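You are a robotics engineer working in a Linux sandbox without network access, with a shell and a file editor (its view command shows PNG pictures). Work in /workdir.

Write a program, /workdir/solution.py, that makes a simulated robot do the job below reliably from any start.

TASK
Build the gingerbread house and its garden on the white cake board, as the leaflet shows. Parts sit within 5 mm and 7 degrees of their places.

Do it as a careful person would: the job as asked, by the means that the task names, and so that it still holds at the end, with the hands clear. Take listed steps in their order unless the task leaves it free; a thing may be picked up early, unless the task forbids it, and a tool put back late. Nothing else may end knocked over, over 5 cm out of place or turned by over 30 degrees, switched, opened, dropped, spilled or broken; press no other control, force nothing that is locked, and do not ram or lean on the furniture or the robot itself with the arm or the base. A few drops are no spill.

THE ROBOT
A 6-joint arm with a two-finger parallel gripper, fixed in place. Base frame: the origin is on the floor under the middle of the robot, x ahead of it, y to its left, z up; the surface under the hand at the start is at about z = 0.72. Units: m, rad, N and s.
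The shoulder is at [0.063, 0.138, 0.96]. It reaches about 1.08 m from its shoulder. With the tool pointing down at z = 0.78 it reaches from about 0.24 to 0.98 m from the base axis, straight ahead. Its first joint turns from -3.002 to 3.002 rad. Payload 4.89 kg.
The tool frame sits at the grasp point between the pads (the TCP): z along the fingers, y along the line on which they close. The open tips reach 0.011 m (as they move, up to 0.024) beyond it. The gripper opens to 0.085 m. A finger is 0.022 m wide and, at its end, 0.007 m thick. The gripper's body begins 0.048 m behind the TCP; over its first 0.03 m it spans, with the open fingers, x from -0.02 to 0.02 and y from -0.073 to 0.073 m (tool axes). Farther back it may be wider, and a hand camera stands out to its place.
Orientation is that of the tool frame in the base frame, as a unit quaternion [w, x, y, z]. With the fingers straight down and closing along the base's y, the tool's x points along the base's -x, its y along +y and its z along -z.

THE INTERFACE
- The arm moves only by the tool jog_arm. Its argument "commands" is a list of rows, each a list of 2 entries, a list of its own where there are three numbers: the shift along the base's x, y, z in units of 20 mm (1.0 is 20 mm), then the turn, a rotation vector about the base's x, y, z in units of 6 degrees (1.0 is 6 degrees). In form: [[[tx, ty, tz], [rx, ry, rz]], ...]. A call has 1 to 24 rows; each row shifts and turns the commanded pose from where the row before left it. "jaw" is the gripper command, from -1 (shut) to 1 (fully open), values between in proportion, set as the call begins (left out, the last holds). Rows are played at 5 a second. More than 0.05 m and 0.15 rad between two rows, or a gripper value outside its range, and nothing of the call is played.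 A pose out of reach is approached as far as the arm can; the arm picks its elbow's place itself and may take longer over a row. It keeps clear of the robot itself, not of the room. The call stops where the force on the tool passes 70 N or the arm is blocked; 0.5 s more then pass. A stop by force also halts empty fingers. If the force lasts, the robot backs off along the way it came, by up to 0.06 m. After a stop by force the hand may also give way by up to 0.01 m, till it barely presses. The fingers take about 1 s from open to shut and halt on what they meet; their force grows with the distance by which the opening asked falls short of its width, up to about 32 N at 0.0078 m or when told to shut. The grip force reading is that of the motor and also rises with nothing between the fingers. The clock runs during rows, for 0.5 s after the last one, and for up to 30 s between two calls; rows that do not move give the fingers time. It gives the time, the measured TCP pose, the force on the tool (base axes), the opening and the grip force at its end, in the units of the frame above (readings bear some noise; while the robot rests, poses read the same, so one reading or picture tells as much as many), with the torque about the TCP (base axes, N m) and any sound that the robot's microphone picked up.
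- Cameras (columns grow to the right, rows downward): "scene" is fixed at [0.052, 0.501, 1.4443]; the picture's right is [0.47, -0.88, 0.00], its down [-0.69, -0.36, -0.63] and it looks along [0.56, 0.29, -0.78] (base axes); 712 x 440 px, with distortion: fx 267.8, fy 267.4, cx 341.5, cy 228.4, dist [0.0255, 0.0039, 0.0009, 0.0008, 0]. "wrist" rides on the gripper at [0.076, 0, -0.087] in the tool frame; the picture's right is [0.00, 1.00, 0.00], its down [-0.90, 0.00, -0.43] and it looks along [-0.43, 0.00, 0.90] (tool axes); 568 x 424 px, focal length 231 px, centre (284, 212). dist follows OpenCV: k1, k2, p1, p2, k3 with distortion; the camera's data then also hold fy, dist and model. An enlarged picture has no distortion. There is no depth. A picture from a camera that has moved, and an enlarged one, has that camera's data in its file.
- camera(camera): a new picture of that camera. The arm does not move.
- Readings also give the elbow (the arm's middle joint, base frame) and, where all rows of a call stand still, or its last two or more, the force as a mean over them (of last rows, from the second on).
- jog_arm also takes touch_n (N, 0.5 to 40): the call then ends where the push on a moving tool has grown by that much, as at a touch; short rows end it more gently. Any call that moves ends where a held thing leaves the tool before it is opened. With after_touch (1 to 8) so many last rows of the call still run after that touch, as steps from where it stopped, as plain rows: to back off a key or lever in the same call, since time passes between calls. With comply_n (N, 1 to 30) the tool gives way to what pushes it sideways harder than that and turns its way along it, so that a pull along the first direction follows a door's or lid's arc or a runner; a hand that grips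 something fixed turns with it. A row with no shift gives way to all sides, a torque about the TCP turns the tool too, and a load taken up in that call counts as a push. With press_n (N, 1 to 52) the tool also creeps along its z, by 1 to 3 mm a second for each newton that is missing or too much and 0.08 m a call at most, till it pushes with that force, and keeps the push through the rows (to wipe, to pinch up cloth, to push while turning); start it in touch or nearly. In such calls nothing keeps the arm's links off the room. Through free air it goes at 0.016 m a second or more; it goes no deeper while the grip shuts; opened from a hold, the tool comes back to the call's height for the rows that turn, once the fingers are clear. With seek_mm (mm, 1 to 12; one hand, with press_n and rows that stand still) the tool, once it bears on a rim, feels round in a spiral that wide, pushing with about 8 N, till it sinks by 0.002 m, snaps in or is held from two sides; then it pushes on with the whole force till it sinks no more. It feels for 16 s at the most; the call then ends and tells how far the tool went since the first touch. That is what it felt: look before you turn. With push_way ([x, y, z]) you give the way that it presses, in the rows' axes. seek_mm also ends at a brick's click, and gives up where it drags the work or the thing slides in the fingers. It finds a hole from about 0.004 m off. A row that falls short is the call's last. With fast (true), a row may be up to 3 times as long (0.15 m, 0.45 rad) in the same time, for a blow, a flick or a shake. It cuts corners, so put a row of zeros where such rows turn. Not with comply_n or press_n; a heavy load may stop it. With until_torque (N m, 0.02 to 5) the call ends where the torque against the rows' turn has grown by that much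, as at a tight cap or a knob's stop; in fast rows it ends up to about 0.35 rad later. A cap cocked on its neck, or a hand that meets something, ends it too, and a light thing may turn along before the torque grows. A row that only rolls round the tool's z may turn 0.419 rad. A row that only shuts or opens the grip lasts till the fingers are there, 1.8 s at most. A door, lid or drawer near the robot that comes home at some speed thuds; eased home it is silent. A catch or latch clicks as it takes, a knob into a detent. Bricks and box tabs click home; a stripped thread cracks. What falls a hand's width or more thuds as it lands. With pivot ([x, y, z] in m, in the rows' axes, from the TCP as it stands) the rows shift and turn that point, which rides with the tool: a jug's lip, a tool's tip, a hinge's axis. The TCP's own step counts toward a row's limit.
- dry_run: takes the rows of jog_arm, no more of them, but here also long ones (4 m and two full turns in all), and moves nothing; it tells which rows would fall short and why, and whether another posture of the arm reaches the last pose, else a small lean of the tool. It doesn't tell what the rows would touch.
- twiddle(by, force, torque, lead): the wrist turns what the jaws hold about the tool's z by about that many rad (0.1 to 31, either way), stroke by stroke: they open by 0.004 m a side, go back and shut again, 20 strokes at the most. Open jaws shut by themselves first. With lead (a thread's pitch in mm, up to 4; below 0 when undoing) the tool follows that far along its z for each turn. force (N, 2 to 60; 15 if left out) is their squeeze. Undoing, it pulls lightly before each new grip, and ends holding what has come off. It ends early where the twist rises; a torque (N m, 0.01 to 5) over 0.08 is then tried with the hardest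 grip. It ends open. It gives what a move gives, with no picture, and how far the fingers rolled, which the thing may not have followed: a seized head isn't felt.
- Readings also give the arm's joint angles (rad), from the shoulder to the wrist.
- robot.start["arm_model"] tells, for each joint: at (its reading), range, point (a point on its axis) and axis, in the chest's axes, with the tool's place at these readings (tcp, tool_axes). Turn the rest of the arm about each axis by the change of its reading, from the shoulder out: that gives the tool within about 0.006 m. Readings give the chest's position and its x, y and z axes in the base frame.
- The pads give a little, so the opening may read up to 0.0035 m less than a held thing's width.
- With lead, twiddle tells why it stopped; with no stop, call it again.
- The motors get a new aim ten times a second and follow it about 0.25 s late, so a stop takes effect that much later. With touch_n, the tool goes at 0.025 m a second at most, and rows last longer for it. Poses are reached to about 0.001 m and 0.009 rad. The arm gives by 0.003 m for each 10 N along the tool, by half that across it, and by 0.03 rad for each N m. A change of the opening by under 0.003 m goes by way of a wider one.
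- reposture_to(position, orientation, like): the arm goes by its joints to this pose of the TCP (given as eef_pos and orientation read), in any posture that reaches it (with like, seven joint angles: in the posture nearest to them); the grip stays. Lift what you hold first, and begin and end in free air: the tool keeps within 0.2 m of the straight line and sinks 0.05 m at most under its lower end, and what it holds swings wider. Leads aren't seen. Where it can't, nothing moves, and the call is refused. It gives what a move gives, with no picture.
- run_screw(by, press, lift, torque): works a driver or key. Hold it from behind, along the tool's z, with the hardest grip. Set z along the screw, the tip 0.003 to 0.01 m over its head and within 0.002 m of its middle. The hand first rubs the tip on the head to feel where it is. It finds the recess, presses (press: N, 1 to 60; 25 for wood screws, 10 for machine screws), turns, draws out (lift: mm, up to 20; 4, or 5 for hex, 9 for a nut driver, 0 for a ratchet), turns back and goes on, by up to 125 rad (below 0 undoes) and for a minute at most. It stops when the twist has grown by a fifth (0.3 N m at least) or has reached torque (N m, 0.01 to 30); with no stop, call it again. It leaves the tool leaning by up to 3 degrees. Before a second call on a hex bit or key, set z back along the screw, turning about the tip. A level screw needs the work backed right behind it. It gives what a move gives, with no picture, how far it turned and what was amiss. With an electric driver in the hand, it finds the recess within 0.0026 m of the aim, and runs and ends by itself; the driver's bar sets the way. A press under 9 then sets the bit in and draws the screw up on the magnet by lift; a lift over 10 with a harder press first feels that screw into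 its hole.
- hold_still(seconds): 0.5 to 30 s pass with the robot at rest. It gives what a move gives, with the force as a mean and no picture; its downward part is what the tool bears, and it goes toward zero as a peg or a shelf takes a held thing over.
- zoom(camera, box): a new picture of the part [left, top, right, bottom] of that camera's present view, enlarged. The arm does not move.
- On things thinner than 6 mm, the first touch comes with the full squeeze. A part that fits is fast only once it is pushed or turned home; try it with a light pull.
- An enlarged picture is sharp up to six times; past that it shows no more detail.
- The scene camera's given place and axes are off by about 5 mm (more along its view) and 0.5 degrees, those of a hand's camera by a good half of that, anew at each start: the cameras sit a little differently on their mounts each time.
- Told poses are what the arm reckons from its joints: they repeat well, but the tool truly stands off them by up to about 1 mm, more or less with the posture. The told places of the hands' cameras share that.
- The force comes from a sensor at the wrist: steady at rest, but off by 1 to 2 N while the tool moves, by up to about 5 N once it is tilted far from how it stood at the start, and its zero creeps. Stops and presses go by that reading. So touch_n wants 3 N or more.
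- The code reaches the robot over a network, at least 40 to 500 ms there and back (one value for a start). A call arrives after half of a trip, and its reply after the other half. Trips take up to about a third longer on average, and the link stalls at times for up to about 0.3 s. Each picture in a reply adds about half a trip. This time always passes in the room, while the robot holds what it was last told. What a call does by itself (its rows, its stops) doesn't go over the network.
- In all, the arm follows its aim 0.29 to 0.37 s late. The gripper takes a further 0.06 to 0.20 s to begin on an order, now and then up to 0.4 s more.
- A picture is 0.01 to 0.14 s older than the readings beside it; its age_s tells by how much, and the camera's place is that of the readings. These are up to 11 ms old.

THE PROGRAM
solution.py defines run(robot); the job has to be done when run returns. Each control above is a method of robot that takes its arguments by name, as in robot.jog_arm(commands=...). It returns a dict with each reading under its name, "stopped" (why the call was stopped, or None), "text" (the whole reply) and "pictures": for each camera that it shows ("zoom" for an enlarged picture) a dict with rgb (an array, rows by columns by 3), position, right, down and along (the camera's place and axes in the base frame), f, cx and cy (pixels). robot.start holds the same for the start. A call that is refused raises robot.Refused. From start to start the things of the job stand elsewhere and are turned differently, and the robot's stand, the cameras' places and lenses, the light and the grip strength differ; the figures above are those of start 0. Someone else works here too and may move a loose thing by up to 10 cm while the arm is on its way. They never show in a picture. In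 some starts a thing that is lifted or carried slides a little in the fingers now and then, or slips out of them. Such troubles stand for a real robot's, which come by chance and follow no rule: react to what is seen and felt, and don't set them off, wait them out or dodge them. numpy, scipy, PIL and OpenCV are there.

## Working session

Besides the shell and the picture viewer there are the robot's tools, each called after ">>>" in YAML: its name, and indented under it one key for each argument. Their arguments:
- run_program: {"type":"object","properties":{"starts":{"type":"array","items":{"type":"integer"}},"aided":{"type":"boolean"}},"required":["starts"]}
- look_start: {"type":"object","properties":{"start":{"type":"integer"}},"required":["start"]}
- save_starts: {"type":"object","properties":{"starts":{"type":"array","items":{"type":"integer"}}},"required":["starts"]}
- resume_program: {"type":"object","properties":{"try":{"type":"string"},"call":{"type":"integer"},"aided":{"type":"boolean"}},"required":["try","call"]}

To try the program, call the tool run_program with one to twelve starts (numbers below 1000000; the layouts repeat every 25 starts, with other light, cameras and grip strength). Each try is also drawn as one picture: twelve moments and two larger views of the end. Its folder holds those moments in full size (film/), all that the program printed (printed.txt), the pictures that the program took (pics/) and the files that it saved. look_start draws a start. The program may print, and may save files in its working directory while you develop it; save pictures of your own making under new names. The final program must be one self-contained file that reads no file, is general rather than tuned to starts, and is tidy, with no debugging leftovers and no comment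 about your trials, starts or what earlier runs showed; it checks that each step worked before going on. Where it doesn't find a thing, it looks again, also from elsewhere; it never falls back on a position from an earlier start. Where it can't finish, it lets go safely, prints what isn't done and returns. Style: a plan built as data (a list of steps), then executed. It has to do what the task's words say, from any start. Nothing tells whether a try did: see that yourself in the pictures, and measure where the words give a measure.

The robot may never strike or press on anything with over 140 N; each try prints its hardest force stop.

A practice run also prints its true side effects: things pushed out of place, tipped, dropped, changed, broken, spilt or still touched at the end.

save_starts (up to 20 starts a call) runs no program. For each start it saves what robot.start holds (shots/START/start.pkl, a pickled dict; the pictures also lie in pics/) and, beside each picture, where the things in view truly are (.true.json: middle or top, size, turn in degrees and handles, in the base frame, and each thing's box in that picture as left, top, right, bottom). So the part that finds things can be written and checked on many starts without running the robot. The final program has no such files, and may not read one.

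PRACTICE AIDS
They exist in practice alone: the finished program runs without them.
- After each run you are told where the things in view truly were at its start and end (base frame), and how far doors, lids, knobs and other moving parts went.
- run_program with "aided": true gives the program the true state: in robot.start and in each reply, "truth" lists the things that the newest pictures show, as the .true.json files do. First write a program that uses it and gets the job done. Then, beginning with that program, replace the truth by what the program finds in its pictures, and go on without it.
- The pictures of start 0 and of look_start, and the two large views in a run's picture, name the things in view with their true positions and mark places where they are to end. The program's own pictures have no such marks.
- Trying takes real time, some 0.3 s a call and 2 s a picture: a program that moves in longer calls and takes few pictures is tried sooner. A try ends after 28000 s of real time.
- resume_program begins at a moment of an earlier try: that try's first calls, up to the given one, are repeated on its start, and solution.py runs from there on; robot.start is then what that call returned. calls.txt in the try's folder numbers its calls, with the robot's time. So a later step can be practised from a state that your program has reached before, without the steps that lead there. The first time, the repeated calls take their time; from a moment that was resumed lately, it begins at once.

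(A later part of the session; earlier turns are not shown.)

>>> run_program:
  starts: [651,654,662,663]

```text
start 651: the program ran to its end; ended at 1321 s after 698 calls; force stops 0; side effects: none; picture: runs/033_start651/film.png
truly, at the start (base frame, m): slotted cake board middle [0.431, 0.495, 0.729], turned -45.0 degrees; gingerbread gable middle [0.203, 0.748, 0.781], turned -46.0 degrees; gingerbread wall middle [0.14, 0.706, 0.759], turned -46.0 degrees; gingerbread roof middle [0.571, 0.317, 0.738], turned -60.0 degrees; gingerbread fence middle [0.096, 0.658, 0.751], turned -46.0 degrees; tree biscuit foot middle [0.3, 0.647, 0.762], turned -46.0 degrees; tree biscuit tip middle [0.636, 0.41, 0.766], turned -45.0 degrees; pink lollipop middle [0.567, 0.053, 0.72], turned 152.0 degrees; gingerbread gable middle [0.257, 0.8, 0.781], turned -46.0 degrees; gingerbread wall middle [0.222, 0.619, 0.759], turned -46.0 degrees; gingerbread roof middle [0.799, 0.161, 0.734], turned 22.0 degrees; gingerbread fence middle [0.172, 0.578, 0.751], turned -46.0 degrees; tree biscuit foot middle [0.354, 0.699, 0.762], turned -46.0 degrees; tree biscuit tip middle [0.694, 0.352, 0.766], turned -45.0 degrees; pink lollipop middle [0.825, 0.276, 0.727], turned -23.0 degrees; gingerbread chimney middle [0.742, 0.034, 0.741], turned -16.0 degrees
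truly, at the end (base frame, m): slotted cake board middle [0.431, 0.495, 0.729], turned -45.0 degrees; gingerbread gable middle [0.203, 0.749, 0.781], turned -46.0 degrees; gingerbread wall middle [0.14, 0.706, 0.759], turned -46.0 degrees; gingerbread roof middle [0.571, 0.317, 0.738], turned -60.0 degrees; gingerbread fence middle [0.097, 0.658, 0.751], turned -46.0 degrees; tree biscuit foot middle [0.619, 0.286, 0.757], turned -45.0 degrees; tree biscuit tip middle [0.636, 0.41, 0.766], turned -45.0 degrees; pink lollipop middle [0.567, 0.053, 0.72], turned 152.0 degrees; gingerbread gable middle [0.258, 0.801, 0.781], turned -46.0 degrees; gingerbread wall middle [0.423, 0.553, 0.755], turned -135.0 degrees; gingerbread roof middle [0.799, 0.161, 0.734], turned 22.0 degrees; gingerbread fence middle [0.426, 0.37, 0.747], turned 135.0 degrees; tree biscuit foot middle [0.485, 0.399, 0.759], turned 135.0 degrees; tree biscuit tip middle [0.694, 0.352, 0.766], turned -45.0 degrees; pink lollipop middle [0.825, 0.276, 0.727], turned -23.0 degrees; gingerbread chimney middle [0.742, 0.034, 0.741], turned -16.0 degrees
ABORT one pass

start 654: the program ran to its end; ended at 516 s after 299 calls; force stops 0; side effects: none; picture: runs/033_start654/film.png
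truly, at the start (base frame, m): slotted cake board middle [0.537, 0.53, 0.729], turned -45.0 degrees; gingerbread gable middle [0.311, 0.787, 0.781], turned -49.0 degrees; gingerbread wall middle [0.246, 0.748, 0.759], turned -49.0 degrees; gingerbread roof middle [0.682, 0.356, 0.738], turned 153.0 degrees; gingerbread fence middle [0.201, 0.701, 0.751], turned -49.0 degrees; tree biscuit foot middle [0.403, 0.682, 0.762], turned -49.0 degrees; tree biscuit tip middle [0.742, 0.445, 0.766], turned -45.0 degrees; pink lollipop middle [0.746, 0.149, 0.732], turned 30.0 degrees; gingerbread gable middle [0.368, 0.836, 0.781], turned -49.0 degrees; gingerbread wall middle [0.325, 0.657, 0.759], turned -49.0 degrees; gingerbread roof middle [0.855, 0.197, 0.736], turned -138.0 degrees; gingerbread fence middle [0.273, 0.618, 0.751], turned -49.0 degrees; tree biscuit foot middle [0.46, 0.731, 0.762], turned -49.0 degrees; tree biscuit tip middle [0.8, 0.387, 0.766], turned -45.0 degrees; pink lollipop middle [0.728, 0.066, 0.727], turned 58.0 degrees; gingerbread chimney middle [0.977, 0.319, 0.741], turned -47.0 degrees
truly, at the end (base frame, m): slotted cake board middle [0.537, 0.53, 0.729], turned -45.0 degrees; gingerbread gable middle [0.311, 0.787, 0.781], turned -49.0 degrees; gingerbread wall middle [0.246, 0.748, 0.759], turned -49.0 degrees; gingerbread roof middle [0.682, 0.356, 0.738], turned 153.0 degrees; gingerbread fence middle [0.201, 0.701, 0.751], turned -49.0 degrees; tree biscuit foot middle [0.441, 0.584, 0.759], turned -45.0 degrees; tree biscuit tip middle [0.441, 0.584, 0.776], turned 45.0 degrees; pink lollipop middle [0.746, 0.149, 0.732], turned 30.0 degrees; gingerbread gable middle [0.368, 0.836, 0.781], turned -49.0 degrees; gingerbread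 wall middle [0.529, 0.588, 0.755], turned -135.0 degrees; gingerbread roof middle [0.855, 0.197, 0.736], turned -138.0 degrees; gingerbread fence middle [0.533, 0.405, 0.747], turned 135.0 degrees; tree biscuit foot middle [0.591, 0.434, 0.759], turned 135.0 degrees; tree biscuit tip middle [0.8, 0.387, 0.766], turned -45.0 degrees; pink lollipop middle [0.728, 0.066, 0.727], turned 58.0 degrees; gingerbread chimney middle [0.977, 0.319, 0.741], turned -47.0 degrees
ABORT one pass

start 662: the program ran to its end; ended at 591 s after 300 calls; force stops 0; side effects: none; picture: runs/033_start662/film.png
truly, at the start (base frame, m): slotted cake board middle [0.451, 0.439, 0.729], turned 27.0 degrees; gingerbread gable middle [0.233, 0.708, 0.781], turned -45.0 degrees; gingerbread wall middle [0.171, 0.665, 0.759], turned -45.0 degrees; gingerbread roof middle [0.634, 0.277, 0.738], turned -70.0 degrees; gingerbread fence middle [0.128, 0.615, 0.751], turned -45.0 degrees; tree biscuit foot middle [0.332, 0.609, 0.762], turned -45.0 degrees; tree biscuit tip middle [0.672, 0.375, 0.766], turned -45.0 degrees; pink lollipop middle [0.595, 0.116, 0.732], turned -80.0 degrees; gingerbread gable middle [0.286, 0.761, 0.781], turned -45.0 degrees; gingerbread wall middle [0.255, 0.579, 0.759], turned -45.0 degrees; gingerbread roof middle [0.701, 0.19, 0.738], turned -45.0 degrees; gingerbread fence middle [0.205, 0.537, 0.751], turned -45.0 degrees; tree biscuit foot middle [0.385, 0.661, 0.762], turned -45.0 degrees; tree biscuit tip middle [0.73, 0.317, 0.766], turned -45.0 degrees; pink lollipop middle [0.882, 0.21, 0.727], turned 169.0 degrees; gingerbread chimney middle [0.917, 0.172, 0.741], turned -103.0 degrees
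truly, at the end (base frame, m): slotted cake board middle [0.451, 0.439, 0.729], turned 27.0 degrees; gingerbread gable middle [0.233, 0.708, 0.781], turned -45.0 degrees; gingerbread wall middle [0.393, 0.448, 0.755], turned -63.0 degrees; gingerbread roof middle [0.634, 0.277, 0.738], turned -70.0 degrees; gingerbread fence middle [0.569, 0.396, 0.747], turned -153.0 degrees; tree biscuit foot middle [0.371, 0.364, 0.759], turned -153.0 degrees; tree biscuit tip middle [0.37, 0.363, 0.776], turned 117.0 degrees; pink lollipop middle [0.595, 0.117, 0.731], turned -80.0 degrees; gingerbread gable middle [0.286, 0.761, 0.781], turned -45.0 degrees; gingerbread wall middle [0.328, 0.567, 0.737], turned -39.0 degrees; gingerbread roof middle [0.701, 0.19, 0.738], turned -45.0 degrees; gingerbread fence middle [0.441, 0.481, 0.76], turned -114.0 degrees; tree biscuit foot middle [0.559, 0.461, 0.759], turned -153.0 degrees; tree biscuit tip middle [0.73, 0.317, 0.766], turned -45.0 degrees; pink lollipop middle [0.882, 0.21, 0.727], turned 169.0 degrees; gingerbread chimney middle [0.917, 0.172, 0.741], turned -103.0 degrees
ABORT one pass

start 663: the program ran to its end; ended at 1384 s after 746 calls; force stops 0; side effects: none; picture: runs/033_start663/film.png
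truly, at the start (base frame, m): slotted cake board middle [0.502, 0.495, 0.729], turned -45.0 degrees; gingerbread gable middle [0.252, 0.759, 0.781], turned -43.0 degrees; gingerbread wall middle [0.191, 0.713, 0.759], turned -43.0 degrees; gingerbread roof middle [0.681, 0.322, 0.738], turned 138.0 degrees; gingerbread fence middle [0.15, 0.663, 0.751], turned -43.0 degrees; tree biscuit foot middle [0.353, 0.663, 0.762], turned -43.0 degrees; tree biscuit tip middle [0.707, 0.41, 0.766], turned -45.0 degrees; pink lollipop middle [0.965, 0.265, 0.727], turned -101.0 degrees; gingerbread gable middle [0.303, 0.813, 0.781], turned -43.0 degrees; gingerbread wall middle [0.278, 0.631, 0.759], turned -43.0 degrees; gingerbread roof middle [0.626, 0.182, 0.738], turned -118.0 degrees; gingerbread fence middle [0.23, 0.587, 0.751], turned -43.0 degrees; tree biscuit foot middle [0.405, 0.717, 0.762], turned -43.0 degrees; tree biscuit tip middle [0.765, 0.352, 0.766], turned -45.0 degrees; pink lollipop middle [0.715, 0.448, 0.731], turned -172.0 degrees; gingerbread chimney middle [0.853, 0.115, 0.741], turned 104.0 degrees
truly, at the end (base frame, m): slotted cake board middle [0.502, 0.495, 0.729], turned -45.0 degrees; gingerbread gable middle [0.252, 0.759, 0.781], turned -43.0 degrees; gingerbread wall middle [0.494, 0.553, 0.755], turned -135.0 degrees; gingerbread roof middle [0.681, 0.322, 0.738], turned 138.0 degrees; gingerbread fence middle [0.15, 0.663, 0.751], turned -43.0 degrees; tree biscuit foot middle [0.406, 0.549, 0.759], turned -45.0 degrees; tree biscuit tip middle [0.406, 0.549, 0.776], turned -135.0 degrees; gingerbread gable middle [0.303, 0.813, 0.781], turned -43.0 degrees; gingerbread wall middle [0.375, 0.616, 0.733], turned -147.0 degrees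; gingerbread roof middle [0.626, 0.182, 0.738], turned -118.0 degrees; gingerbread fence middle [0.497, 0.37, 0.747], turned 135.0 degrees; tree biscuit foot middle [0.475, 0.449, 0.741], turned 47.0 degrees; tree biscuit tip middle [0.765, 0.352, 0.766], turned -45.0 degrees; pink lollipop middle [0.715, 0.448, 0.731], turned -172.0 degrees; gingerbread chimney middle [0.853, 0.115, 0.741], turned 104.0 degrees; red gumdrop middle [0.444, 0.35, 0.73], turned 130.0 degrees
ABORT one pass
```

```bash
cd /workdir/dev; python3 st.py 033 -a | cut -c1-220 | head -150
```

```text
651 c36 L wall 0>0 !! heard: thud TR: dropped
651 c58 L wall 10>0P L73(1.1 0.2 1.5|-0.8 -4.7 -0.2) @0.2
651 c78 L wall 40>50P L95(-0.8 0.1 -0.0|-0.3 -0.7 -0.6)
651 c101 L wall L113(0.1 0.2 -4.8|-0.0 -0.0 -0.0) @-0.1 T 1.1/0.4
651 c129 L foot 9>0 TR: dropped PB L146(3.0 0.2 18.9|0.0 -0.0 0.1) @13.7 @13.8 @13.8 @14.0 @13.5 @13.7 @13.6 @13.6 @13.3 @13.4 @13.4 @13.6 @13.1 X15.5
651 c210 L foot TR: its part was not where it had been
651 c225 L foot 10>0P L239(-0.2 0.1 0.7|0.4 0.1 0.2) @-1.6
651 c244 L foot 40>50P !! heard: thud TR: stopped in row 9: the held thing left t
651 c266 L foot 40>50P !! heard: thud TR: stopped in row 24: the held thing left 
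651 c287 L foot 1>0P L301(-0.9 0.1 0.2|-0.4 0.1 0.3) @-1.0
651 c306 L foot 40>50P TR: the fingers did not get hold of its par
651 c320 L foot 40>50P TR: the fingers did not get hold of its par
651 c334 L foot 40>50P TR: its part slipped out of the fingers
651 c357 L foot 40>50P TR: stopped in row 3: the held thing left t
651 c377 L foot 40>50P TR: its part slipped out of the fingers
651 c399 L foot 40>50P TR: the fingers did not get hold of its par
651 c412 R foot 40>50P TR: the fingers did not get hold of its par
651 c426 R foot 40>50P L442(-0.2 0.1 1.2|-0.6 -1.3 0.5) @0.4
651 c446 R foot 0>0 !! heard: thud TR: dropped
651 c543 R foot F 0.2/0.1 0>0 L636(-0.4 0.2 9.6|0.0 -0.3 0.0) @-0.2 T 0.3/0.1
651 c648 R fence 0>0 TR: dropped
651 c670 R fence 0>0 L682(0.3 0.2 0.0|0.0 0.0 0.1) @0.4 T 0.5/0.3
651 smooth 0 FAILED left tree foot the fingers did not get hold of its part FAILED left tree tip what goes under it is not there ABORT one pass END c698 t1320 real 1668
654 c32 L wall 0>0 !! heard: thud TR: dropped
654 c54 L wall 0>0 L66(-0.2 -0.2 -0.0|-0.0 0.0 0.1) @0.7 T 0.9/0.4
654 c79 L foot 0>0 TR: dropped PB L96(2.0 -0.1 18.9|0.0 -3.9 -0.0) @3.9
654 c101 L foot 0>0 L114(-0.3 -0.1 0.0|-0.0 -0.0 -0.0) @12.2 @10.6 @0.0 T 0.8/0.1
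654 c137 R foot 0>0 !! heard: thud TR: dropped
654 c159 R foot 0>0 L172(-0.0 -0.1 -0.0|0.0 -0.0 -0.1) @0.4 T 0.7/0.0
654 c183 L tip 10>10 !! heard: thud TR: dropped
654 c205 L tip 10>10 L217(-0.0 -0.2 0.0|0.0 -0.0 -0.1) @1.0 T 0.3/0.0
654 c228 R fence 0>0 TR: dropped
654 c250 R fence 0>0 L262(0.0 -0.1 -0.0|0.0 0.0 -0.1) @15.1 X15.1 @14.8 X14.8 @14.7 X14.7 @0.6 T 0.6/0.1
654 smooth 0 ABORT one pass END c299 t516 real 684
662 c32 L wall 0>0 !! heard: thud TR: dropped
662 c58 L wall 0>0 L74(-1.0 -0.3 -0.0|-0.0 0.0 -0.1) @1.1 T 0.9/0.3
662 c87 L foot 0>0 TR: dropped
662 c109 L foot 39>50P L124(0.1 -0.4 -0.0|0.2 0.0 0.1) @-0.9
662 c130 L foot 0>0 L143(-1.5 -0.4 3.0|-0.0 -0.0 -0.1) @-2.6 T 0.7/0.1
662 c153 R foot 0>0 !! heard: thud TR: dropped
662 c175 R foot 0>0 L187(-0.2 -0.1 -0.0|0.0 0.0 -0.1) @0.4 T 0.7/0.1
662 c201 L tip 10>10 TR: dropped
662 c223 L tip 10>10 L235(-0.4 -0.1 -0.0|-0.0 -0.0 -0.1) @0.5 T 0.9/0.1
662 c249 R fence 0>0 TR: dropped
662 c271 R fence 0>0 L283(-0.9 -0.3 0.0|-0.0 -0.0 -0.2) @0.7 T 0.6/0.2
662 smooth 0 ABORT one pass END c300 t590 real 721
663 c32 L wall 0>0 !! heard: thud TR: dropped
663 c132 L wall F 0.1/0.0 0>0 L228(0.4 0.3 0.0|0.0 0.0 0.0) @0.8 T 0.8/0.4
663 c240 L foot 0>0 !! heard: thud TR: dropped
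663 c262 L foot 40>50P TR: stopped in row 10: the held thing left 
663 c284 L foot 40>50P L300(0.3 0.2 0.4|-0.6 -0.3 0.5) TR: its part slipped out of the fingers
663 c311 L foot 30>60P L327(0.9 0.3 -0.4|0.0 -0.0 0.3) @-0.7
663 c332 L foot L347(-0.3 0.2 -0.0|-0.0 0.0 0.2) @0.4 T 0.6/0.1
663 c361 R foot 0>0 !! heard: thud TR: dropped
663 c462 R foot F 0.5/0.0 TR: no part for it can be found and reached
663 c625 R foot TR: no part for it can be found and reached
663 c625 R foot TR: no part for it can be found and reached
663 c625 L tip 10>10 TR: dropped
663 c647 L tip 50>40P L663(-0.1 0.3 0.3|0.4 -1.3 -0.5) @-0.5
663 c668 L tip 10>10 L681(0.3 0.3 0.0|-0.0 0.0 0.1) @2.9 T 0.9/0.1
663 c696 R fence 0>0 TR: dropped
663 c718 R fence 0>0 L730(-0.2 0.2 -0.0|0.0 -0.0 0.1) @0.6 T 0.4/0.1
663 smooth 0 FAILED right tree foot no part for it can be found and reached ABORT one pass END c746 t1384 real 1750
```

```bash
cd /workdir; wc -l src/*; cat src/j_job.py
```

```text
   210 src/a_geometry.py
   113 src/b_parts.py
    69 src/b_plan.py
    81 src/b_robot.py
   335 src/c_vision.py
   108 src/d_arm.py
   202 src/e_scene.py
   410 src/f_find.py
   174 src/g_look.py
   231 src/h_grasp.py
   242 src/i_hand.py
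   182 src/j_job.py
  2357 total


# ---------------------------------------------------------------- the job

OUT_OF_REACH = "no part for it can be found and reached"
TRIES = np.array([(0, 0), (0, 0), (0.5, 0.45), (-0.5, -0.45), (0, 0)]) * MM


class Builder(Handler):
    """Carries out the steps."""

    def __init__(self, robot):
        super().__init__(robot)
        self.done, self.begun, self.stops = {}, set(), Counter()

    def goal_of(self, step):
        return (self.done[step.over].pose if step.over else self.scene.board) @ step.place

    def build(self, step):
        """Gets a part into the step's place; returns None, or why it could not."""
        if not all(name in self.done for name in step.needs):
            return "what goes under it is not there"
        troubles = []
        while len(troubles) < 12 and troubles.count(OUT_OF_REACH) < 3:
            try:
                if self.attempt(step):
                    return None
                troubles.append("its part did not come to sit right")
            except (Trouble, self.arm.robot.Refused) as trouble:
                troubles.append(str(trouble))
                with suppress(Trouble, self.arm.robot.Refused):
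                    self.recover()
        return troubles[-1]

    def attempt(self, step):
        """Takes a part to the step's place, or to a stop on the way there; returns whether the step is done."""
        if step in self.begun and self.scene.missing(step.shape) and self.found_in_place(step):
            return True
        thing, transfer = self.choose(step)
        final = error_of(step.shape, transfer.goal, self.goal_of(step))[0] < MM
        self.take(thing, transfer)
        if final:
            self.begun.add(step)
            return self.check(step, self.insert(step, transfer.goal))
        self.stops[step] += 1
        self.park(transfer.goal)
        return False

    def found_in_place(self, step):
        """Whether a part that was lost from sight sits in the step's place after all."""
        self.begun.remove(step)
        self.scene.parts.append(Thing(step.shape, self.goal_of(step)))
        return self.check(step, self.scene.parts[-1])

    def choose(self, step):
        """A loose part for the step, freshly seen, and the way to take it."""
        scene, goal = self.scene, self.goal_of(step)
        if not scene.loose(step.shape) and scene.missing(step.shape):
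            self.hunt([], [step.shape])
        for thing in sorted(scene.loose(step.shape), key=lambda part: (
                np.linalg.norm(part.middle - goal[:3, 3]) > 0.1, np.linalg.norm(part.middle - AXIS))):
            found, _ = self.sight(thing, slack_of((4, 4, 1), (0.7, 0.7, 5) if thing.standing else 5), 0.6)
            if found.merit < 0.5:
                self.lose(thing)
                raise Trouble("its part was not where it had been")
            thing.pose = squared(step.shape, found.pose)
            planner = Planner(scene, thing)
            direct = self.stops[step] >= 2 and planner.best_transfer(thing.pose, goal)
            transfer = direct or planner.next_transfer(thing.pose, goal)
            if transfer:
                return thing, transfer
        raise Trouble(OUT_OF_REACH)

    def squared_to(self, goal):
        """The goal as spun to suit the load, if the hand has room there."""
        goal = nearest_spin(self.load.shape, goal, self.held.pose)
        if Obstacles(self.scene).room(self.tool_for(goal), self.load.pinch.open) < -2 * MM:
            raise Trouble("its part sat askew in the fingers")
        return goal

    def park(self, goal):
        """Sets the load down on the pink board."""
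        load = self.load
        lift = Obstacles(self.scene).lift_to_clear(load.shape, goal)
        self.travel(self.tool_for(moved(goal, (lift + HOVER) * UP)), load.room)
        self.sight_load(goal, 0.05, "fresh")
        if not self.feel_in(self.squared_to(goal), lift + 3 * MM, 0.0):
            raise Trouble("its part could not be set down on the way")
        thing = self.release()
        thing.pose = settled(thing.shape, thing.pose)

    def insert(self, step, planned):
        """Brings the load into the step's place and lets go of it; returns the thing."""
        arm, load, long = self.arm, self.load, step.shape in (GABLE, WALL, FENCE)
        lift = Obstacles(self.scene).lift_to_clear(load.shape, planned)
        aside = self.vantage(moved(planned, (lift + 4 * MM) * UP)) if load.shape.flat else np.zeros(3)
        self.travel(self.tool_for(moved(planned, aside + (lift + HOVER) * UP)), load.room)
        goal = self.sight_goal(step, 0.09, "fresh")
        for count, nudge in enumerate(TRIES if long else TRIES[:1 if load.shape.flat else 2]):
            self.lower(moved(goal, aside + (lift + (4 if step.socket else 12) * MM) * UP), 4 * MM, 4)
            if step.socket or count:
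                goal = self.sight_goal(step, 0.05, "bumped" if count else "slight")
            if (self.tuck_in(moved(goal, nudge @ self.ways), lift) if long
                    else self.feel_in(goal, lift + 4 * MM * (not step.socket), step.socket)):
                return self.release()
            arm.go(moved(arm.aim, (lift + 8 * MM - self.height_over(goal)) * UP), 4 * MM)
        raise Trouble("its part would not go into its place")

    def sight_goal(self, step, radius, doubt):
        """Looks at the load and at its place in one picture, so that the camera's errors cancel; returns the goal."""
        view = self.sight_load(self.goal_of(step), radius, doubt)
        if not self.track_board(view, doubt != "slight"):
            view = self.arm.picture()
            found = self.sight_board(view, self.hidden(view))
            if found is None:
                raise Trouble("the cake board was not where it had been")
            far = np.linalg.norm(step_between(self.scene.board, found.pose) / slack_of(8, 3)) > 1
            self.scene.move_board(found.pose)
            if far:
                raise Trouble("the cake board had been moved")
            view = self.sight_load(self.goal_of(step), radius, "slight")
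            self.track_board(view, True)
        if step.over:
            foot = self.done[step.over]
            slack = slack_of((0.8, 0.8, 0.3), (0.2, 0.2, 1))
            found = refit(self.scene, foot, [view], slack, (2, 1, 0.4), self.hidden(view, foot))
            foot.pose = found.pose if found.good(0.5, 12) else foot.pose
        return self.squared_to(self.goal_of(step))

    def track_board(self, view, loosely):
        """Mends the cake board's pose from a view; returns False if it plainly is not where it was."""
        search = ((slack_of((2, 2, 0.6), (0.1, 0.1, 0.7)), (3, 1.5, 0.6), 3.5 * MM) if loosely
                  else (slack_of((0.8, 0.8, 0.5), (0.1, 0.1, 0.3)), (1.5, 0.6), 0))
        found = self.follow_board(view, self.hidden(view), *search)
        if found.good(0.6, 8):
            self.scene.move_board(found.pose)
        return found.sought < 30 or found.share > 0.6

    def check(self, step, thing):
        """Looks whether a part sits in the step's place, and notes it."""
        thing.pose, thing.state = nearest_spin(step.shape, self.goal_of(step), thing.pose), "placed"
        found, view = self.sight(thing, slack_of((1, 0.8, 1), (0.7, 1.5, 0.7)) if thing.standing else slack_of(2, 3), 0.6)
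        self.track_board(view, True)
        if sits_right(step.shape, found.pose, self.goal_of(step)) if found.merit > 0.42 else found.fill > 0.85:
            self.done[step.name] = thing
            return True
        thing.state = "loose"
        self.done.pop(step.name, None)
        if found.merit > 0.42:
            thing.pose = found.pose
        else:
            self.lose(thing)
        return False

    def look_over(self):
        """Looks round the work, from the top down; a part that no longer shows in its place is checked anew."""
        middle = self.scene.board[:3, 3] + 0.03 * UP
        views = self.looks(*[(middle, 0.18, 0.36, heading(middle - AXIS) + aside * DEG, 55 * DEG) for aside in (40, -40)])
        for step in reversed(PLAN):
            if step.name in self.done and not any(step.name in other.needs for other in PLAN if other.name in self.done):
                found = refit(self.scene, self.done[step.name], views, slack_of(1.5, 1.5), (3, 1.5))
                if found.sought > 15 and found.fill < 0.6:
                    with suppress(Trouble):
                        self.check(step, self.done[step.name])


def run(robot):
    builder, faults = Builder(robot), {}
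    try:
        builder.survey()
    except Trouble as trouble:
        print(f"Nothing is built: {trouble}.")
        return
    for _ in range(2):
        if len(builder.done) < len(PLAN):
            faults = {step: builder.build(step) for step in PLAN if step.name not in builder.done}
            builder.look_over()
    for step in PLAN:
        if step.name not in builder.done:
            print(f"Not done: {step.name} ({faults.get(step) or 'its part has not stayed in place'}).")
    if len(builder.done) == len(PLAN):
        print("The house and its garden are built.")
```

```bash
cd /workdir; cat src/i_hand.py src/h_grasp.py
```

```text
# ---------------------------------------------------------------- taking and setting down

ALONG, ACROSS, BOTH = np.array([1, 0]), np.array([0, 1]), np.array([1, 1])      # level ways, as the pads lie
FEELERS = np.array([(1, 0), (-1, 0), (0, 1), (0, -1), (2, 0), (-2, 0), (1, 1), (-1, -1), (1, -1), (-1, 1),
                    (0, 2), (0, -2)])


@dataclass
class Load:
    """What the hand holds."""
    shape: Shape
    pinch: Pinch
    pose: np.ndarray        # in the tool's frame
    source: np.ndarray      # where it was taken from
    grasp: np.ndarray       # the tool's pose there

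    @property
    def points(self):
        return carry(self.pose, self.shape.sketch)

    @property
    def room(self):
        return with_sag(self.points)


def free_ways(shape, height):
    """The ways in which a part that has landed so high may be off; a tree tip has two ledges that tell."""
    if shape is TIP and 0.015 < height < 0.04:
        return ALONG if height > 26.5 * MM else ACROSS
    return BOTH


class Handler(Surveyor):
    """Takes parts and sets them down."""

    def __init__(self, robot):
        super().__init__(robot)
        self.load = None

    @property
    def held(self):
        return Thing(self.load.shape, self.arm.pose @ self.load.pose)

    @property
    def ways(self):
        """The level directions along the pads, towards the camera, and across them."""
        across = unit(self.arm.aim[:3, 1] * (1, 1, 0))
        return np.array([np.cross(UP, across), across])

    def tool_for(self, pose):
        return pose @ inverse(self.load.pose)

    def holds(self, pinch):
        return self.arm.squeeze > 1.2 and self.arm.opening > pinch.width - 3.5 * MM

    def take(self, thing, transfer):
        arm, scene, pinch = self.arm, self.scene, transfer.pinch
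        back = shift(0, 0, -stand_off(thing.shape, transfer))
        arm.ready(pinch.open)
        self.travel(thing.pose @ transfer.hold @ back)
        view = arm.picture(np.vstack([thing.corners, disc(thing.middle, 0.025)]))
        turns = (2, 0.2, 2) if thing.standing else (1, 1, 2)
        found = refit(scene, thing, [view], slack_of((1.5, 2, 0.4), turns), (4, 3, 1.5, 0.6))
        if found.merit < 0.25 and found.share < 0.5:
            raise Trouble("its part was not under the hand")
        thing.pose = nearest_spin(thing.shape, found.pose, thing.pose)
        grasp = thing.pose @ transfer.hold
        arm.follow([grasp @ back])
        if arm.go(grasp, 4 * MM, touch_n=5):
            if np.linalg.norm(step_between(arm.pose, grasp)[:3]) > 2.5 * MM:
                arm.go(grasp @ back, 0.01)
                raise Trouble("the fingers met something")
            arm.follow([moved(arm.aim, 0.7 * MM * UP)])
        arm.grip(pinch.shut)
        if arm.crash or not self.holds(pinch) or arm.opening > pinch.width + 3 * MM:
            thing.state = "broken" if arm.crash else "loose"
            arm.grip(pinch.open)
            arm.go(grasp @ back, 0.01)
            raise Trouble("the fingers did not get hold of its part")
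        hold = nudged(transfer.hold, offset(grasp, arm.pose) * (1, 0, 1, 0, 1, 0))      # the pads centre the part
        scene.parts.remove(thing)
        self.load = Load(thing.shape, pinch, inverse(hold), thing.pose, arm.pose)
        lift = Obstacles(scene).lift_to_clear(thing.shape, thing.pose)
        if arm.go(moved(arm.aim, (lift + HOVER) * UP), 5 * MM):
            raise Trouble(arm.stopped)

    def sight_load(self, goal, radius, doubt):
        """A picture of the load and of so much round its goal; mends the load's pose in the hand."""
        arm, load = self.arm, self.load
        if not self.holds(load.pinch):
            raise Trouble("its part slipped out of the fingers")
        view = arm.picture(np.vstack([self.held.corners, disc(goal[:3, 3], radius)]), 1.12)
        found = fit_held(self.scene, self.held, load.pinch, view, doubt)
        if found.good(0.35, 8):
            load.pose = inverse(arm.pose) @ found.pose
        return view

    def hidden(self, view, but=None):
        """The scene's mask, with the load."""
        mask = self.scene.hidden(view, but)
        if self.load:
            outline = view.silhouette(self.load.shape.solids, view.tool @ self.load.pose)
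            mask |= cv2.dilate(outline, np.ones((7, 7), np.uint8))
        return {view: mask}

    def vantage(self, pose):
        """A shift from a pose of the load that bares what is under it to the camera, if there is room for one."""
        tool, obstacles = self.tool_for(pose), Obstacles(self.scene)
        along, across = unit(tool[:3, :2].T * (1, 1, 0))

        def room(by):
            way = line(moved(tool, by / 2), moved(tool, by), 3 * MM) + line(moved(tool, by), moved(tool, by + HOVER * UP), 3 * MM)
            return min(9 * MM, *(obstacles.room(step, self.arm.opening, carry(self.load.pose, self.load.shape.cloud)) for step in way))

        best = max((toward * along + aside * across for toward in (0.012, 0) for aside in (0.013, -0.013)), key=room)
        return best * (room(best) > 3.5 * MM)

    def lower(self, pose, stride=1.2 * MM, touch_n=3):
        """Moves the load gently to a pose and rests there; returns whether it touched something on the way."""
        tool = self.tool_for(pose)
        stopped = self.arm.follow(line(self.arm.aim, tool, stride, 0.02) + [tool] * 2, touch_n=touch_n)
        if not self.holds(self.load.pinch):
            raise Trouble("its part slipped out of the fingers")
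        return bool(stopped)

    def steer(self, pose, ways, point=(0, 0, 0)):
        """Brings the load to a pose, and a point of it exactly so in those ways; returns False at a touch.

        The joints stick on small moves, so each correction comes with a run-up.
        """
        if self.lower(pose, 4 * MM, 4):
            return False
        arm, axes = self.arm, np.vstack([self.ways * ways[:, None], UP])
        for _ in range(4):
            miss = axes @ (carry(pose, point) - carry(self.held.pose, point))
            if (abs(miss) < np.array([0.3, 0.3, 0.7]) * MM).all():
                break
            mended = moved(arm.aim, 0.8 * miss @ axes)
            arm.follow([moved(mended, 3 * MM * axes.sum(0))] + [mended] * 3)
            arm.aim = self.tool_for(pose)
        return True

    def height_over(self, goal):
        return self.held.pose[2, 3] - goal[2, 3]

    def tuck_in(self, goal, lift):
        """Leads a long biscuit into its slot: one corner first, slid to the slot's end, and then the other."""
        arm, half, obstacles = self.arm, self.load.shape.half_base, Obstacles(self.scene)

        def corner(end, along, height, tilt):
            raised = goal @ shift(end * along * MM, 0, (SLOT_DEEP + height) * MM)
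            return pivoted(raised, (end * half, 0, 0), turn(0, end * tilt * DEG, 0))

        tilt, depth = (5, 2.8) if self.load.shape is FENCE else (3, 2)
        end = max((1, -1), key=lambda end: obstacles.room(self.tool_for(corner(end, 1.2, -depth, tilt)), arm.opening))
        if lift > 2 * SLOT_DEEP * MM:       # a wall's shoulders are first led between the gables in the same way
            top = lift / MM - SLOT_DEEP
            stages = [(-2.5, top - 4.5, 4), (0.5, top - 4.5, 4), (1.5, top - 5, 0), (0, top - 12, 0), (0, 4, 0)]
            if (not self.steer(corner(end, -2.5, top + 1, 4), BOTH, (end * half, 0, 0))
                    or any(self.lower(corner(end, *stage), 1.7 * MM) for stage in stages)):
                return False
        if not self.steer(corner(end, -1.2, 2, tilt), BOTH, (end * half, 0, 0)):
            return False
        arm.follow([arm.aim] * 4)
        free = arm.force[2]
        if self.lower(corner(end, -1.2, -depth, tilt), 0.8 * MM) or arm.force[2] > free + 1.8:
            return False
        way = [arm.aim] + [self.tool_for(corner(end, *stage))
                           for stage in ((0.9, -depth, tilt), (0.9, -depth, 0), (0.9, -4, 0), (0, -4, 0))]
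        arm.follow([pose for a, b in zip(way, way[1:]) for pose in line(a, b, MM, 0.012)] + way[-1:] * 2)
        return arm.force[2] < free + 4 and self.lower(moved(goal, -3 * MM * UP)) and self.height_over(goal) < 3 * MM

    def feel_in(self, goal, lift, socket):
        """Lowers the load to its goal; where it lands on a rim, it is raised, set a little aside and tried again."""
        shape = self.load.shape
        spots, ways, hover, ledge = [np.zeros(3)], BOTH, lift + MM, np.inf
        while spots:
            spot = spots.pop(0)
            if not self.steer(moved(goal, spot + hover * UP), ways * bool(socket)):
                return False
            touched = (self.lower(moved(goal, spot + (hover - 5.5 * MM) * UP), 0.6 * MM)
                       or self.lower(moved(goal, spot - 5 * MM * UP)))
            height = self.height_over(goal)
            if height < np.clip(socket / 2, (4.5 if shape is CHIMNEY else 3) * MM, 10 * MM):
                return touched or not socket
            if height < ledge - 3 * MM and socket:
                ways, stride = free_ways(shape, height), (0.75 if shape.flat else 1.3) * MM
                spots = [spot + stride * feeler @ self.ways for feeler in FEELERS if (feeler * ways == feeler).all()]
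                spots = spots[:4] if height < socket - 3 * MM else spots        # half in: it is tilted, and touches tilt it more
                if shape is LOLLIPOP and abs(height - socket) < 5 * MM:
                    self.slide_along_sight(height - socket)
                    spots.insert(0, spot)
                ledge = self.height_over(goal)
            hover = ledge + 2.5 * MM
            self.arm.go(moved(self.arm.aim, 2.5 * MM * UP))
        return False

    def slide_along_sight(self, lower):
        """The load's foot was felt to be so much lower than thought: it is farther along the camera's line of sight."""
        pose = self.held.pose
        sight = pose[:3, 3] - carry(self.arm.pose, CAMERA[:3, 3])
        self.load.pose = inverse(self.arm.pose) @ moved(pose, sight * lower / -sight[2])

    def release(self):
        """Opens the fingers and draws them back; returns the thing that was held."""
        arm, load, thing = self.arm, self.load, self.held
        self.scene.parts.append(thing)
        self.load = None
        arm.grip(load.pinch.open)
        back = stand_off(load.shape, Transfer(load.pinch, inverse(load.pose), thing.pose, 0))
        arm.go(arm.aim @ shift(0, 0, -back), 8 * MM)
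        return thing

    def put_back(self):
        """Sets the load down where it was taken, with the hand as it stood then."""
        load = self.load

        def place():
            pose = load.grasp @ load.pose
            lowest = [carry(each, load.shape.corners)[:, 2].min() for each in (load.source, pose)]
            return pose if load.shape is LOLLIPOP else moved(pose, (lowest[0] - lowest[1]) * UP)

        lift = Obstacles(self.scene).lift_to_clear(load.shape, place())
        self.travel(self.tool_for(moved(place(), (lift + HOVER) * UP)), load.room)
        self.sight_load(load.source, 0.03, "bumped")
        if not self.feel_in(place(), lift + 3 * MM, RAIL_HIGH * Thing(load.shape, load.source).standing):
            self.lower(moved(self.held.pose, -0.03 * UP))
        self.release().pose = load.source

    def recover(self):
        """After trouble: gets the hand empty and free."""
        arm = self.arm
        if self.load and not arm.follow([arm.aim]) and self.holds(self.load.pinch):
            with suppress(Trouble):
                self.put_back()
        if self.load and self.holds(self.load.pinch):
            with suppress(Trouble):
                self.lower(moved(self.held.pose, -0.3 * UP), 3 * MM)
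        if self.load:
            self.lose(self.release())


# ---------------------------------------------------------------- choosing grasps

@dataclass(eq=False)
class Pinch:
    """Where the pads may bear on a part (mm)."""
    spots: list             # points midway between the pads that they should cover
    ways: list              # the directions along which they may close
    width: float
    shut: float             # the opening asked for: a light grip, as biscuits snap, but one that the fingers are sure of
    open: float             # the opening to come and go with
    floor: float = -99      # the fingertips stay above this height of the part
    play: float = 0.7       # degrees by which the part may sit askew between the pads
    cost: float = 0
    edgewise: bool = False  # on a biscuit's edges: only to stand up one that lies

    def __post_init__(self):
        self.spots, self.floor = np.array(self.spots, float) * MM, self.floor * MM
        self.width, self.shut, self.open = self.width * MM, self.shut * MM, self.open * MM
        self.axes = [frame(np.column_stack([np.cross(way, down), way, down])) @ turn(0, angle, 0)
                     for way in self.ways for down in [unit(np.cross(way, np.cross(way, UP)))]
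                     for angle in np.arange(-180, 180, 10) * DEG]


ACROSS_X, ACROSS_Y = ([level(angle), -level(angle)] for angle in (0, np.pi / 2))
CORNERWISE = [level(angle * DEG) for angle in (40, 140, 220, 320)]
ALL_ROUND = [level(angle) for angle in np.arange(0, 360, 15) * DEG]


def by_the_faces(shape, depth):
    low = shape.high / MM - depth
    return Pinch([(x, 0, low + z) for x in (-6, 0, 6) for z in (3, 8, 13)], ACROSS_Y, 6, 4.55, 12)


def by_the_edges(width, height):
    return Pinch([(0, y, height) for y in (0.5, 2)], ACROSS_X, width, width - 1.6, min(width + 11, 85), play=2, edgewise=True)


PINCHES = {
    GABLE: [by_the_faces(GABLE, 40)],
    WALL: [by_the_faces(WALL, 22), by_the_edges(78, 38)],
    FENCE: [by_the_faces(FENCE, 20), by_the_edges(60, 26)],
    FOOT: [by_the_faces(FOOT, 30), by_the_edges(39.4, 38.5), by_the_edges(49.4, 20.5)],
    TIP: [by_the_faces(TIP, 18), by_the_edges(39.4, 24.5), by_the_edges(29.4, 41.5)],
    ROOF: [Pinch([(0, 0, z) for z in range(10, 17)], ALL_ROUND, 17.6, 15, 30, floor=7.5, play=2)],
    CHIMNEY: [Pinch([(x, 0, z) for x in (-5, 0, 5) for z in (22, 27, 32)], ACROSS_Y, 22.4, 20.2, 34),
              Pinch([(0, y, z) for y in (-3, 0, 3) for z in (22, 27, 32)], ACROSS_X, 33.9, 31.7, 46, cost=0.3),
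              Pinch([(0, 0, z) for z in (22, 27, 32)], CORNERWISE, 40.2, 37.7, 52, play=6, cost=4)],
    LOLLIPOP: [Pinch(np.vstack([np.eye(3), -np.eye(3)]) * 2.5 + BALL_AT * UP, ALL_ROUND, 21.8, 19, 28.5, play=4)],
    **{shape: [Pinch([(0, 0, z) for z in range(7, 13)], ALL_ROUND, 17.6, 15, 28, play=2)] for shape in GUMDROPS.values()},
}


@dataclass
class Transfer:
    """A way to take a part from where it is to a goal."""
    pinch: Pinch
    hold: np.ndarray        # the tool's pose in the part's frame
    goal: np.ndarray        # the part's pose at the end
    cost: float


HOVER = 0.022       # the gap under a load as it sets out and as it arrives
AWKWARD = 3.3       # the cost of a transfer above which a stop on the way is considered
PAD_PLACES = np.array([(aside, 0, depth) for aside in np.arange(-9, 10, 1.5) for depth in np.arange(0, 17, 0.75)]) * MM


def pads_on(pinch, axes, poses, obstacles):
    """The hold with those axes that covers the spots best, the fingertips staying free at all of the part's poses."""
    reach, middle = tip_reach(pinch.width), pinch.spots.mean(0)
    spots = (pinch.spots - middle) @ axes[:3, :3] - PAD_PLACES[:, None]
    cover = np.clip(np.minimum(11 * MM - abs(spots[..., 0]), -spots[..., 2]) / (2.5 * MM), 0, 1).mean(1)
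    costs = 4 * (1 - cover) + 12 * abs(PAD_PLACES[:, 0]) + 8 * PAD_PLACES[:, 2]
    tips = np.array([(x * 11 * MM, side * y, 0) for x in (-1, 0, 1) for side in (-1, 1)
                     for y in (pinch.width / 2, pinch.open / 2 + 7 * MM)])
    tips = middle + (PAD_PLACES[:, None] + tips) @ axes[:3, :3].T
    gaps = np.min([obstacles.gaps(carry(pose, tips).reshape(-1, 3), 0.01).reshape(len(tips), -1).min(1) for pose in poses], 0)
    costs = costs + 150 * np.maximum(3 * MM - gaps, 0) + 2 * (gaps < 1.3 * MM)
    costs[(gaps < 0.5 * MM) | (tips[..., 2].min(1) < pinch.floor) | (cover < 0.5)] = np.inf
    best = costs.argmin()
    return frame(axes[:3, :3], middle + axes[:3, :3] @ (PAD_PLACES[best] - reach * UP)), costs[best]


def stand_off(shape, transfer):
    """How far the tool draws back along its z to have the fingertips well clear of the part."""
    corners = carry(inverse(transfer.hold), shape.cloud)
    between = corners[(abs(corners[:, 0]) < 0.02) & (abs(corners[:, 1]) < transfer.pinch.open / 2 + 0.015)]
    return tip_reach(transfer.pinch.width) - between[:, 2].min() + 0.012


def with_sag(points):
    """A load's points in the tool's frame, and those to which they may come as it slides in the fingers."""
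    return np.vstack([points, points + 8 * MM * UP])


def stances(shape):
    """The ways in which a part may be left at a stop. A gumdrop may be left leaning, which is easier to reach."""
    return RESTS[shape][:1] + [(turn(0, 22 * DEG, 0), 2 * np.pi)] * (shape in GUMDROPS.values()) + RESTS[shape][1:]


def settled(shape, pose):
    """The pose that a part comes to when it is let go at a stop: a gumdrop that leans rocks upright."""
    if shape in GUMDROPS.values() and pose[2, 2] > 0.8:
        return patch_at(pose[:3, 3], carry(pose, shape.corners)[:, 2].min())
    return squared(shape, pose)


def strain(tool):
    """A cost for leaning the tool and for coming near the arm's limits; inf out of reach."""
    lean = angle_between(tool[:3, 2], -UP)
    joints = joints_for(tool) if lean < 72 * DEG else None
    if joints is None:
        return np.inf
    margin = np.minimum(joints - JOINT_RANGE[:, 0], JOINT_RANGE[:, 1] - joints)
    return (lean / (45 * DEG)) ** 2 + 8 * max(lean - 48 * DEG, 0) + 3 * np.maximum(0.35 - margin, 0).sum() + 0.04 * abs(joints[5])


def remembered(method):
    """For a planner's questions about a pinch and a pose of the tool, which come up again and again."""
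    def answer(self, pinch, tool, *more):
        key = (method, pinch, *np.round(tool[:3].ravel(), 4))
        if key not in self.answers:
            self.answers[key] = method(self, pinch, tool, *more)
        return self.answers[key]
    return answer


class Planner:
    """Finds ways to take one part from pose to pose among the other things."""

    def __init__(self, scene, thing):
        self.scene, self.shape, self.obstacles, self.answers = scene, thing.shape, Obstacles(scene, thing), {}
        self.surface = cKDTree(thing.shape.cloud)

    @remembered
    def toll(self, pinch, tool):
        cost = strain(tool)
        return cost if cost == np.inf else cost + 200 * max(-self.obstacles.room(tool, pinch.open), 0)

    @remembered
    def possible(self, pinch, tool, axes, pose, lift):
        """Whether the pinch can be made so on the part at that pose, the other end of the way left aside."""
        hold, cost = pads_on(pinch, axes, (pose,), self.obstacles)
        return cost < np.inf and self.room(Transfer(pinch, hold, pose, 0), pose, lift) > 0

    def room(self, transfer, pose, lift):
        """The least gap round the hand as it comes to the part at a pose, and as it lifts it."""
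        pinch, hold, balls = transfer.pinch, transfer.hold, hand_balls(transfer.pinch.open)
        way, tool = [hold] + line(hold, hold @ shift(0, 0, -stand_off(self.shape, transfer)), 0.012), pose @ hold
        return min([(self.surface.query(carry(hold, balls[:, :3]))[0] - balls[:, 3]).min()]
                   + [self.obstacles.room(pose @ step, pinch.open) for step in way]
                   + [self.obstacles.room(step, pinch.width) for step in line(tool, moved(tool, lift * UP), 0.015)])

    def passable(self, transfer, start, lifts):
        """Whether there are routes for the hand to come and to leave, and to carry the part."""
        pinch, tools = transfer.pinch, [pose @ transfer.hold for pose in (start, transfer.goal)]
        back = shift(0, 0, -stand_off(self.shape, transfer))
        load = with_sag(carry(inverse(transfer.hold), self.shape.sketch))
        return (self.obstacles.route(*(moved(tool, lift * UP) for tool, lift in zip(tools, lifts)), pinch.width, load)
                and self.obstacles.route(*(tool @ back for tool in tools), pinch.open))

    def ranked_grasps(self, start, goal, final):
        """The grasps (cost, pinch, axes, rough hold, goal as spun) that may serve at both ends, by a rough cost."""
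        ends, options = [goal @ spin for spin in spins(self.shape)], []
        for pinch in (pinch for pinch in PINCHES[self.shape] if not (pinch.edgewise and (final or start[2, 2] > 0.9))):
            for axes in pinch.axes:
                rough = frame(axes[:3, :3], pinch.spots.mean(0) - tip_reach(pinch.width) * axes[:3, 2])
                tool, blind = start @ rough, max(goal[2, :3] @ axes[:3, 0], 0)
                if self.shape is LOLLIPOP and goal[2, 2] > 0.9 and blind > 0.1:      # the ball would hide the stick
                    continue
                if abs(tool[2, 1]) < (0.72 if self.shape.flat else 0.45) and self.toll(pinch, tool) < np.inf:
                    cost = self.toll(pinch, tool) + 6 * tool[2, 1] ** 2 + pinch.cost + 0.3 * blind
                    options += [(cost + self.toll(pinch, end @ rough), pinch, axes, rough, end) for end in ends]
        return sorted((option for option in options if option[0] < 12), key=lambda option: option[0])

    def best_transfer(self, start, goal, final=True):
        """The cheapest way in one grasp from start to a goal, which is the part's place or a stop; or None."""
        obstacles, best, patience = self.obstacles, None, 40 if final else 16
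        lifts = [obstacles.lift_to_clear(self.shape, pose) + HOVER for pose in (start, goal)]
        for cost, pinch, axes, rough, end in self.ranked_grasps(start, goal, final):
            if patience <= 0 or best and cost >= best.cost:
                break
            ends = list(zip((start, end), lifts))
            if not all(self.possible(pinch, pose @ rough, axes, pose, lift) for pose, lift in ends):
                continue
            patience -= 2 if best else 1
            hold, fit_cost = pads_on(pinch, axes, (start, end), obstacles)
            transfer = Transfer(pinch, hold, end, cost + fit_cost)
            rooms = [self.room(transfer, pose, lift) for pose, lift in ends] if fit_cost < np.inf else [0]
            if min(rooms) > 0.2 * MM:
                back = hold @ shift(0, 0, -stand_off(self.shape, transfer))
                for room, pose in zip(rooms, (start, end)):
                    transfer.cost += 100 * max(3 * MM - room, 0) + 1.5 * (room < 0.8 * MM)
                    transfer.cost += 30 * max(0.016 - obstacles.room(pose @ back, pinch.open), 0)
                transfer.cost += 3 * obstacles.masked(Thing(self.shape, end), carry(end @ hold, CAMERA[:3, 3]))
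                if (best is None or transfer.cost < best.cost) and self.passable(transfer, start, lifts):
                    best = transfer
        return best

    def parking_places(self, tipped, period):
        """Poses in which the part could rest so on the pink board, with room all round; the handiest first."""
        if MAT not in self.scene.furniture:
            return []
        mat, places = self.scene.furniture[MAT].pose, []
        for yaw in np.arange(0, period, 45 * DEG) if period else [0]:
            lying = turn(0, 0, yaw) @ resting(self.shape, tipped)
            points, options = carry(lying, self.shape.sketch[:50]), []
            for x, y in product(np.arange(-0.09, 0.091, 0.02), np.arange(-0.1, 0.061, 0.02)):
                gap = min(self.obstacles.tree.query(carry(mat, points + (x, y, 0)), distance_upper_bound=0.06)[0].min(), 0.06)
                if gap > 0.012 and (abs(points[:, :2] + (x, y)) < (0.125, 0.135)).all():
                    options.append((gap - 0.05 * np.hypot(x + 0.02, y + 0.03), mat @ shift(x, y, 0) @ lying))
            places += sorted(options, key=lambda option: -option[0])[:1]
        return [pose for _, pose in sorted(places, key=lambda place: -place[0])]

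    def next_transfer(self, start, goal, stops=2):
        """The first transfer on a way to the goal with at most so many stops on the pink board; or None.

        Its cost is that of the worst transfer on the way; a stop is made only where going direct is awkward.
        """
        best, ways = self.best_transfer(start, goal), stances(self.shape)[:1 if start[2, 2] > 0.9 else None]
        for further in range(stops):
            for place in (place for stance in ways for place in self.parking_places(*stance)):
                if best and (best.cost < AWKWARD or further or self.shape.flat):
                    return best
                first = self.best_transfer(start, place, final=False)
                onward = first and self.next_transfer(settled(self.shape, first.goal), goal, further)
                if onward:
                    first.cost = max(first.cost - first.pinch.cost, onward.cost) + 0.6
                    best = first if best is None or first.cost < best.cost else best
        return best
```

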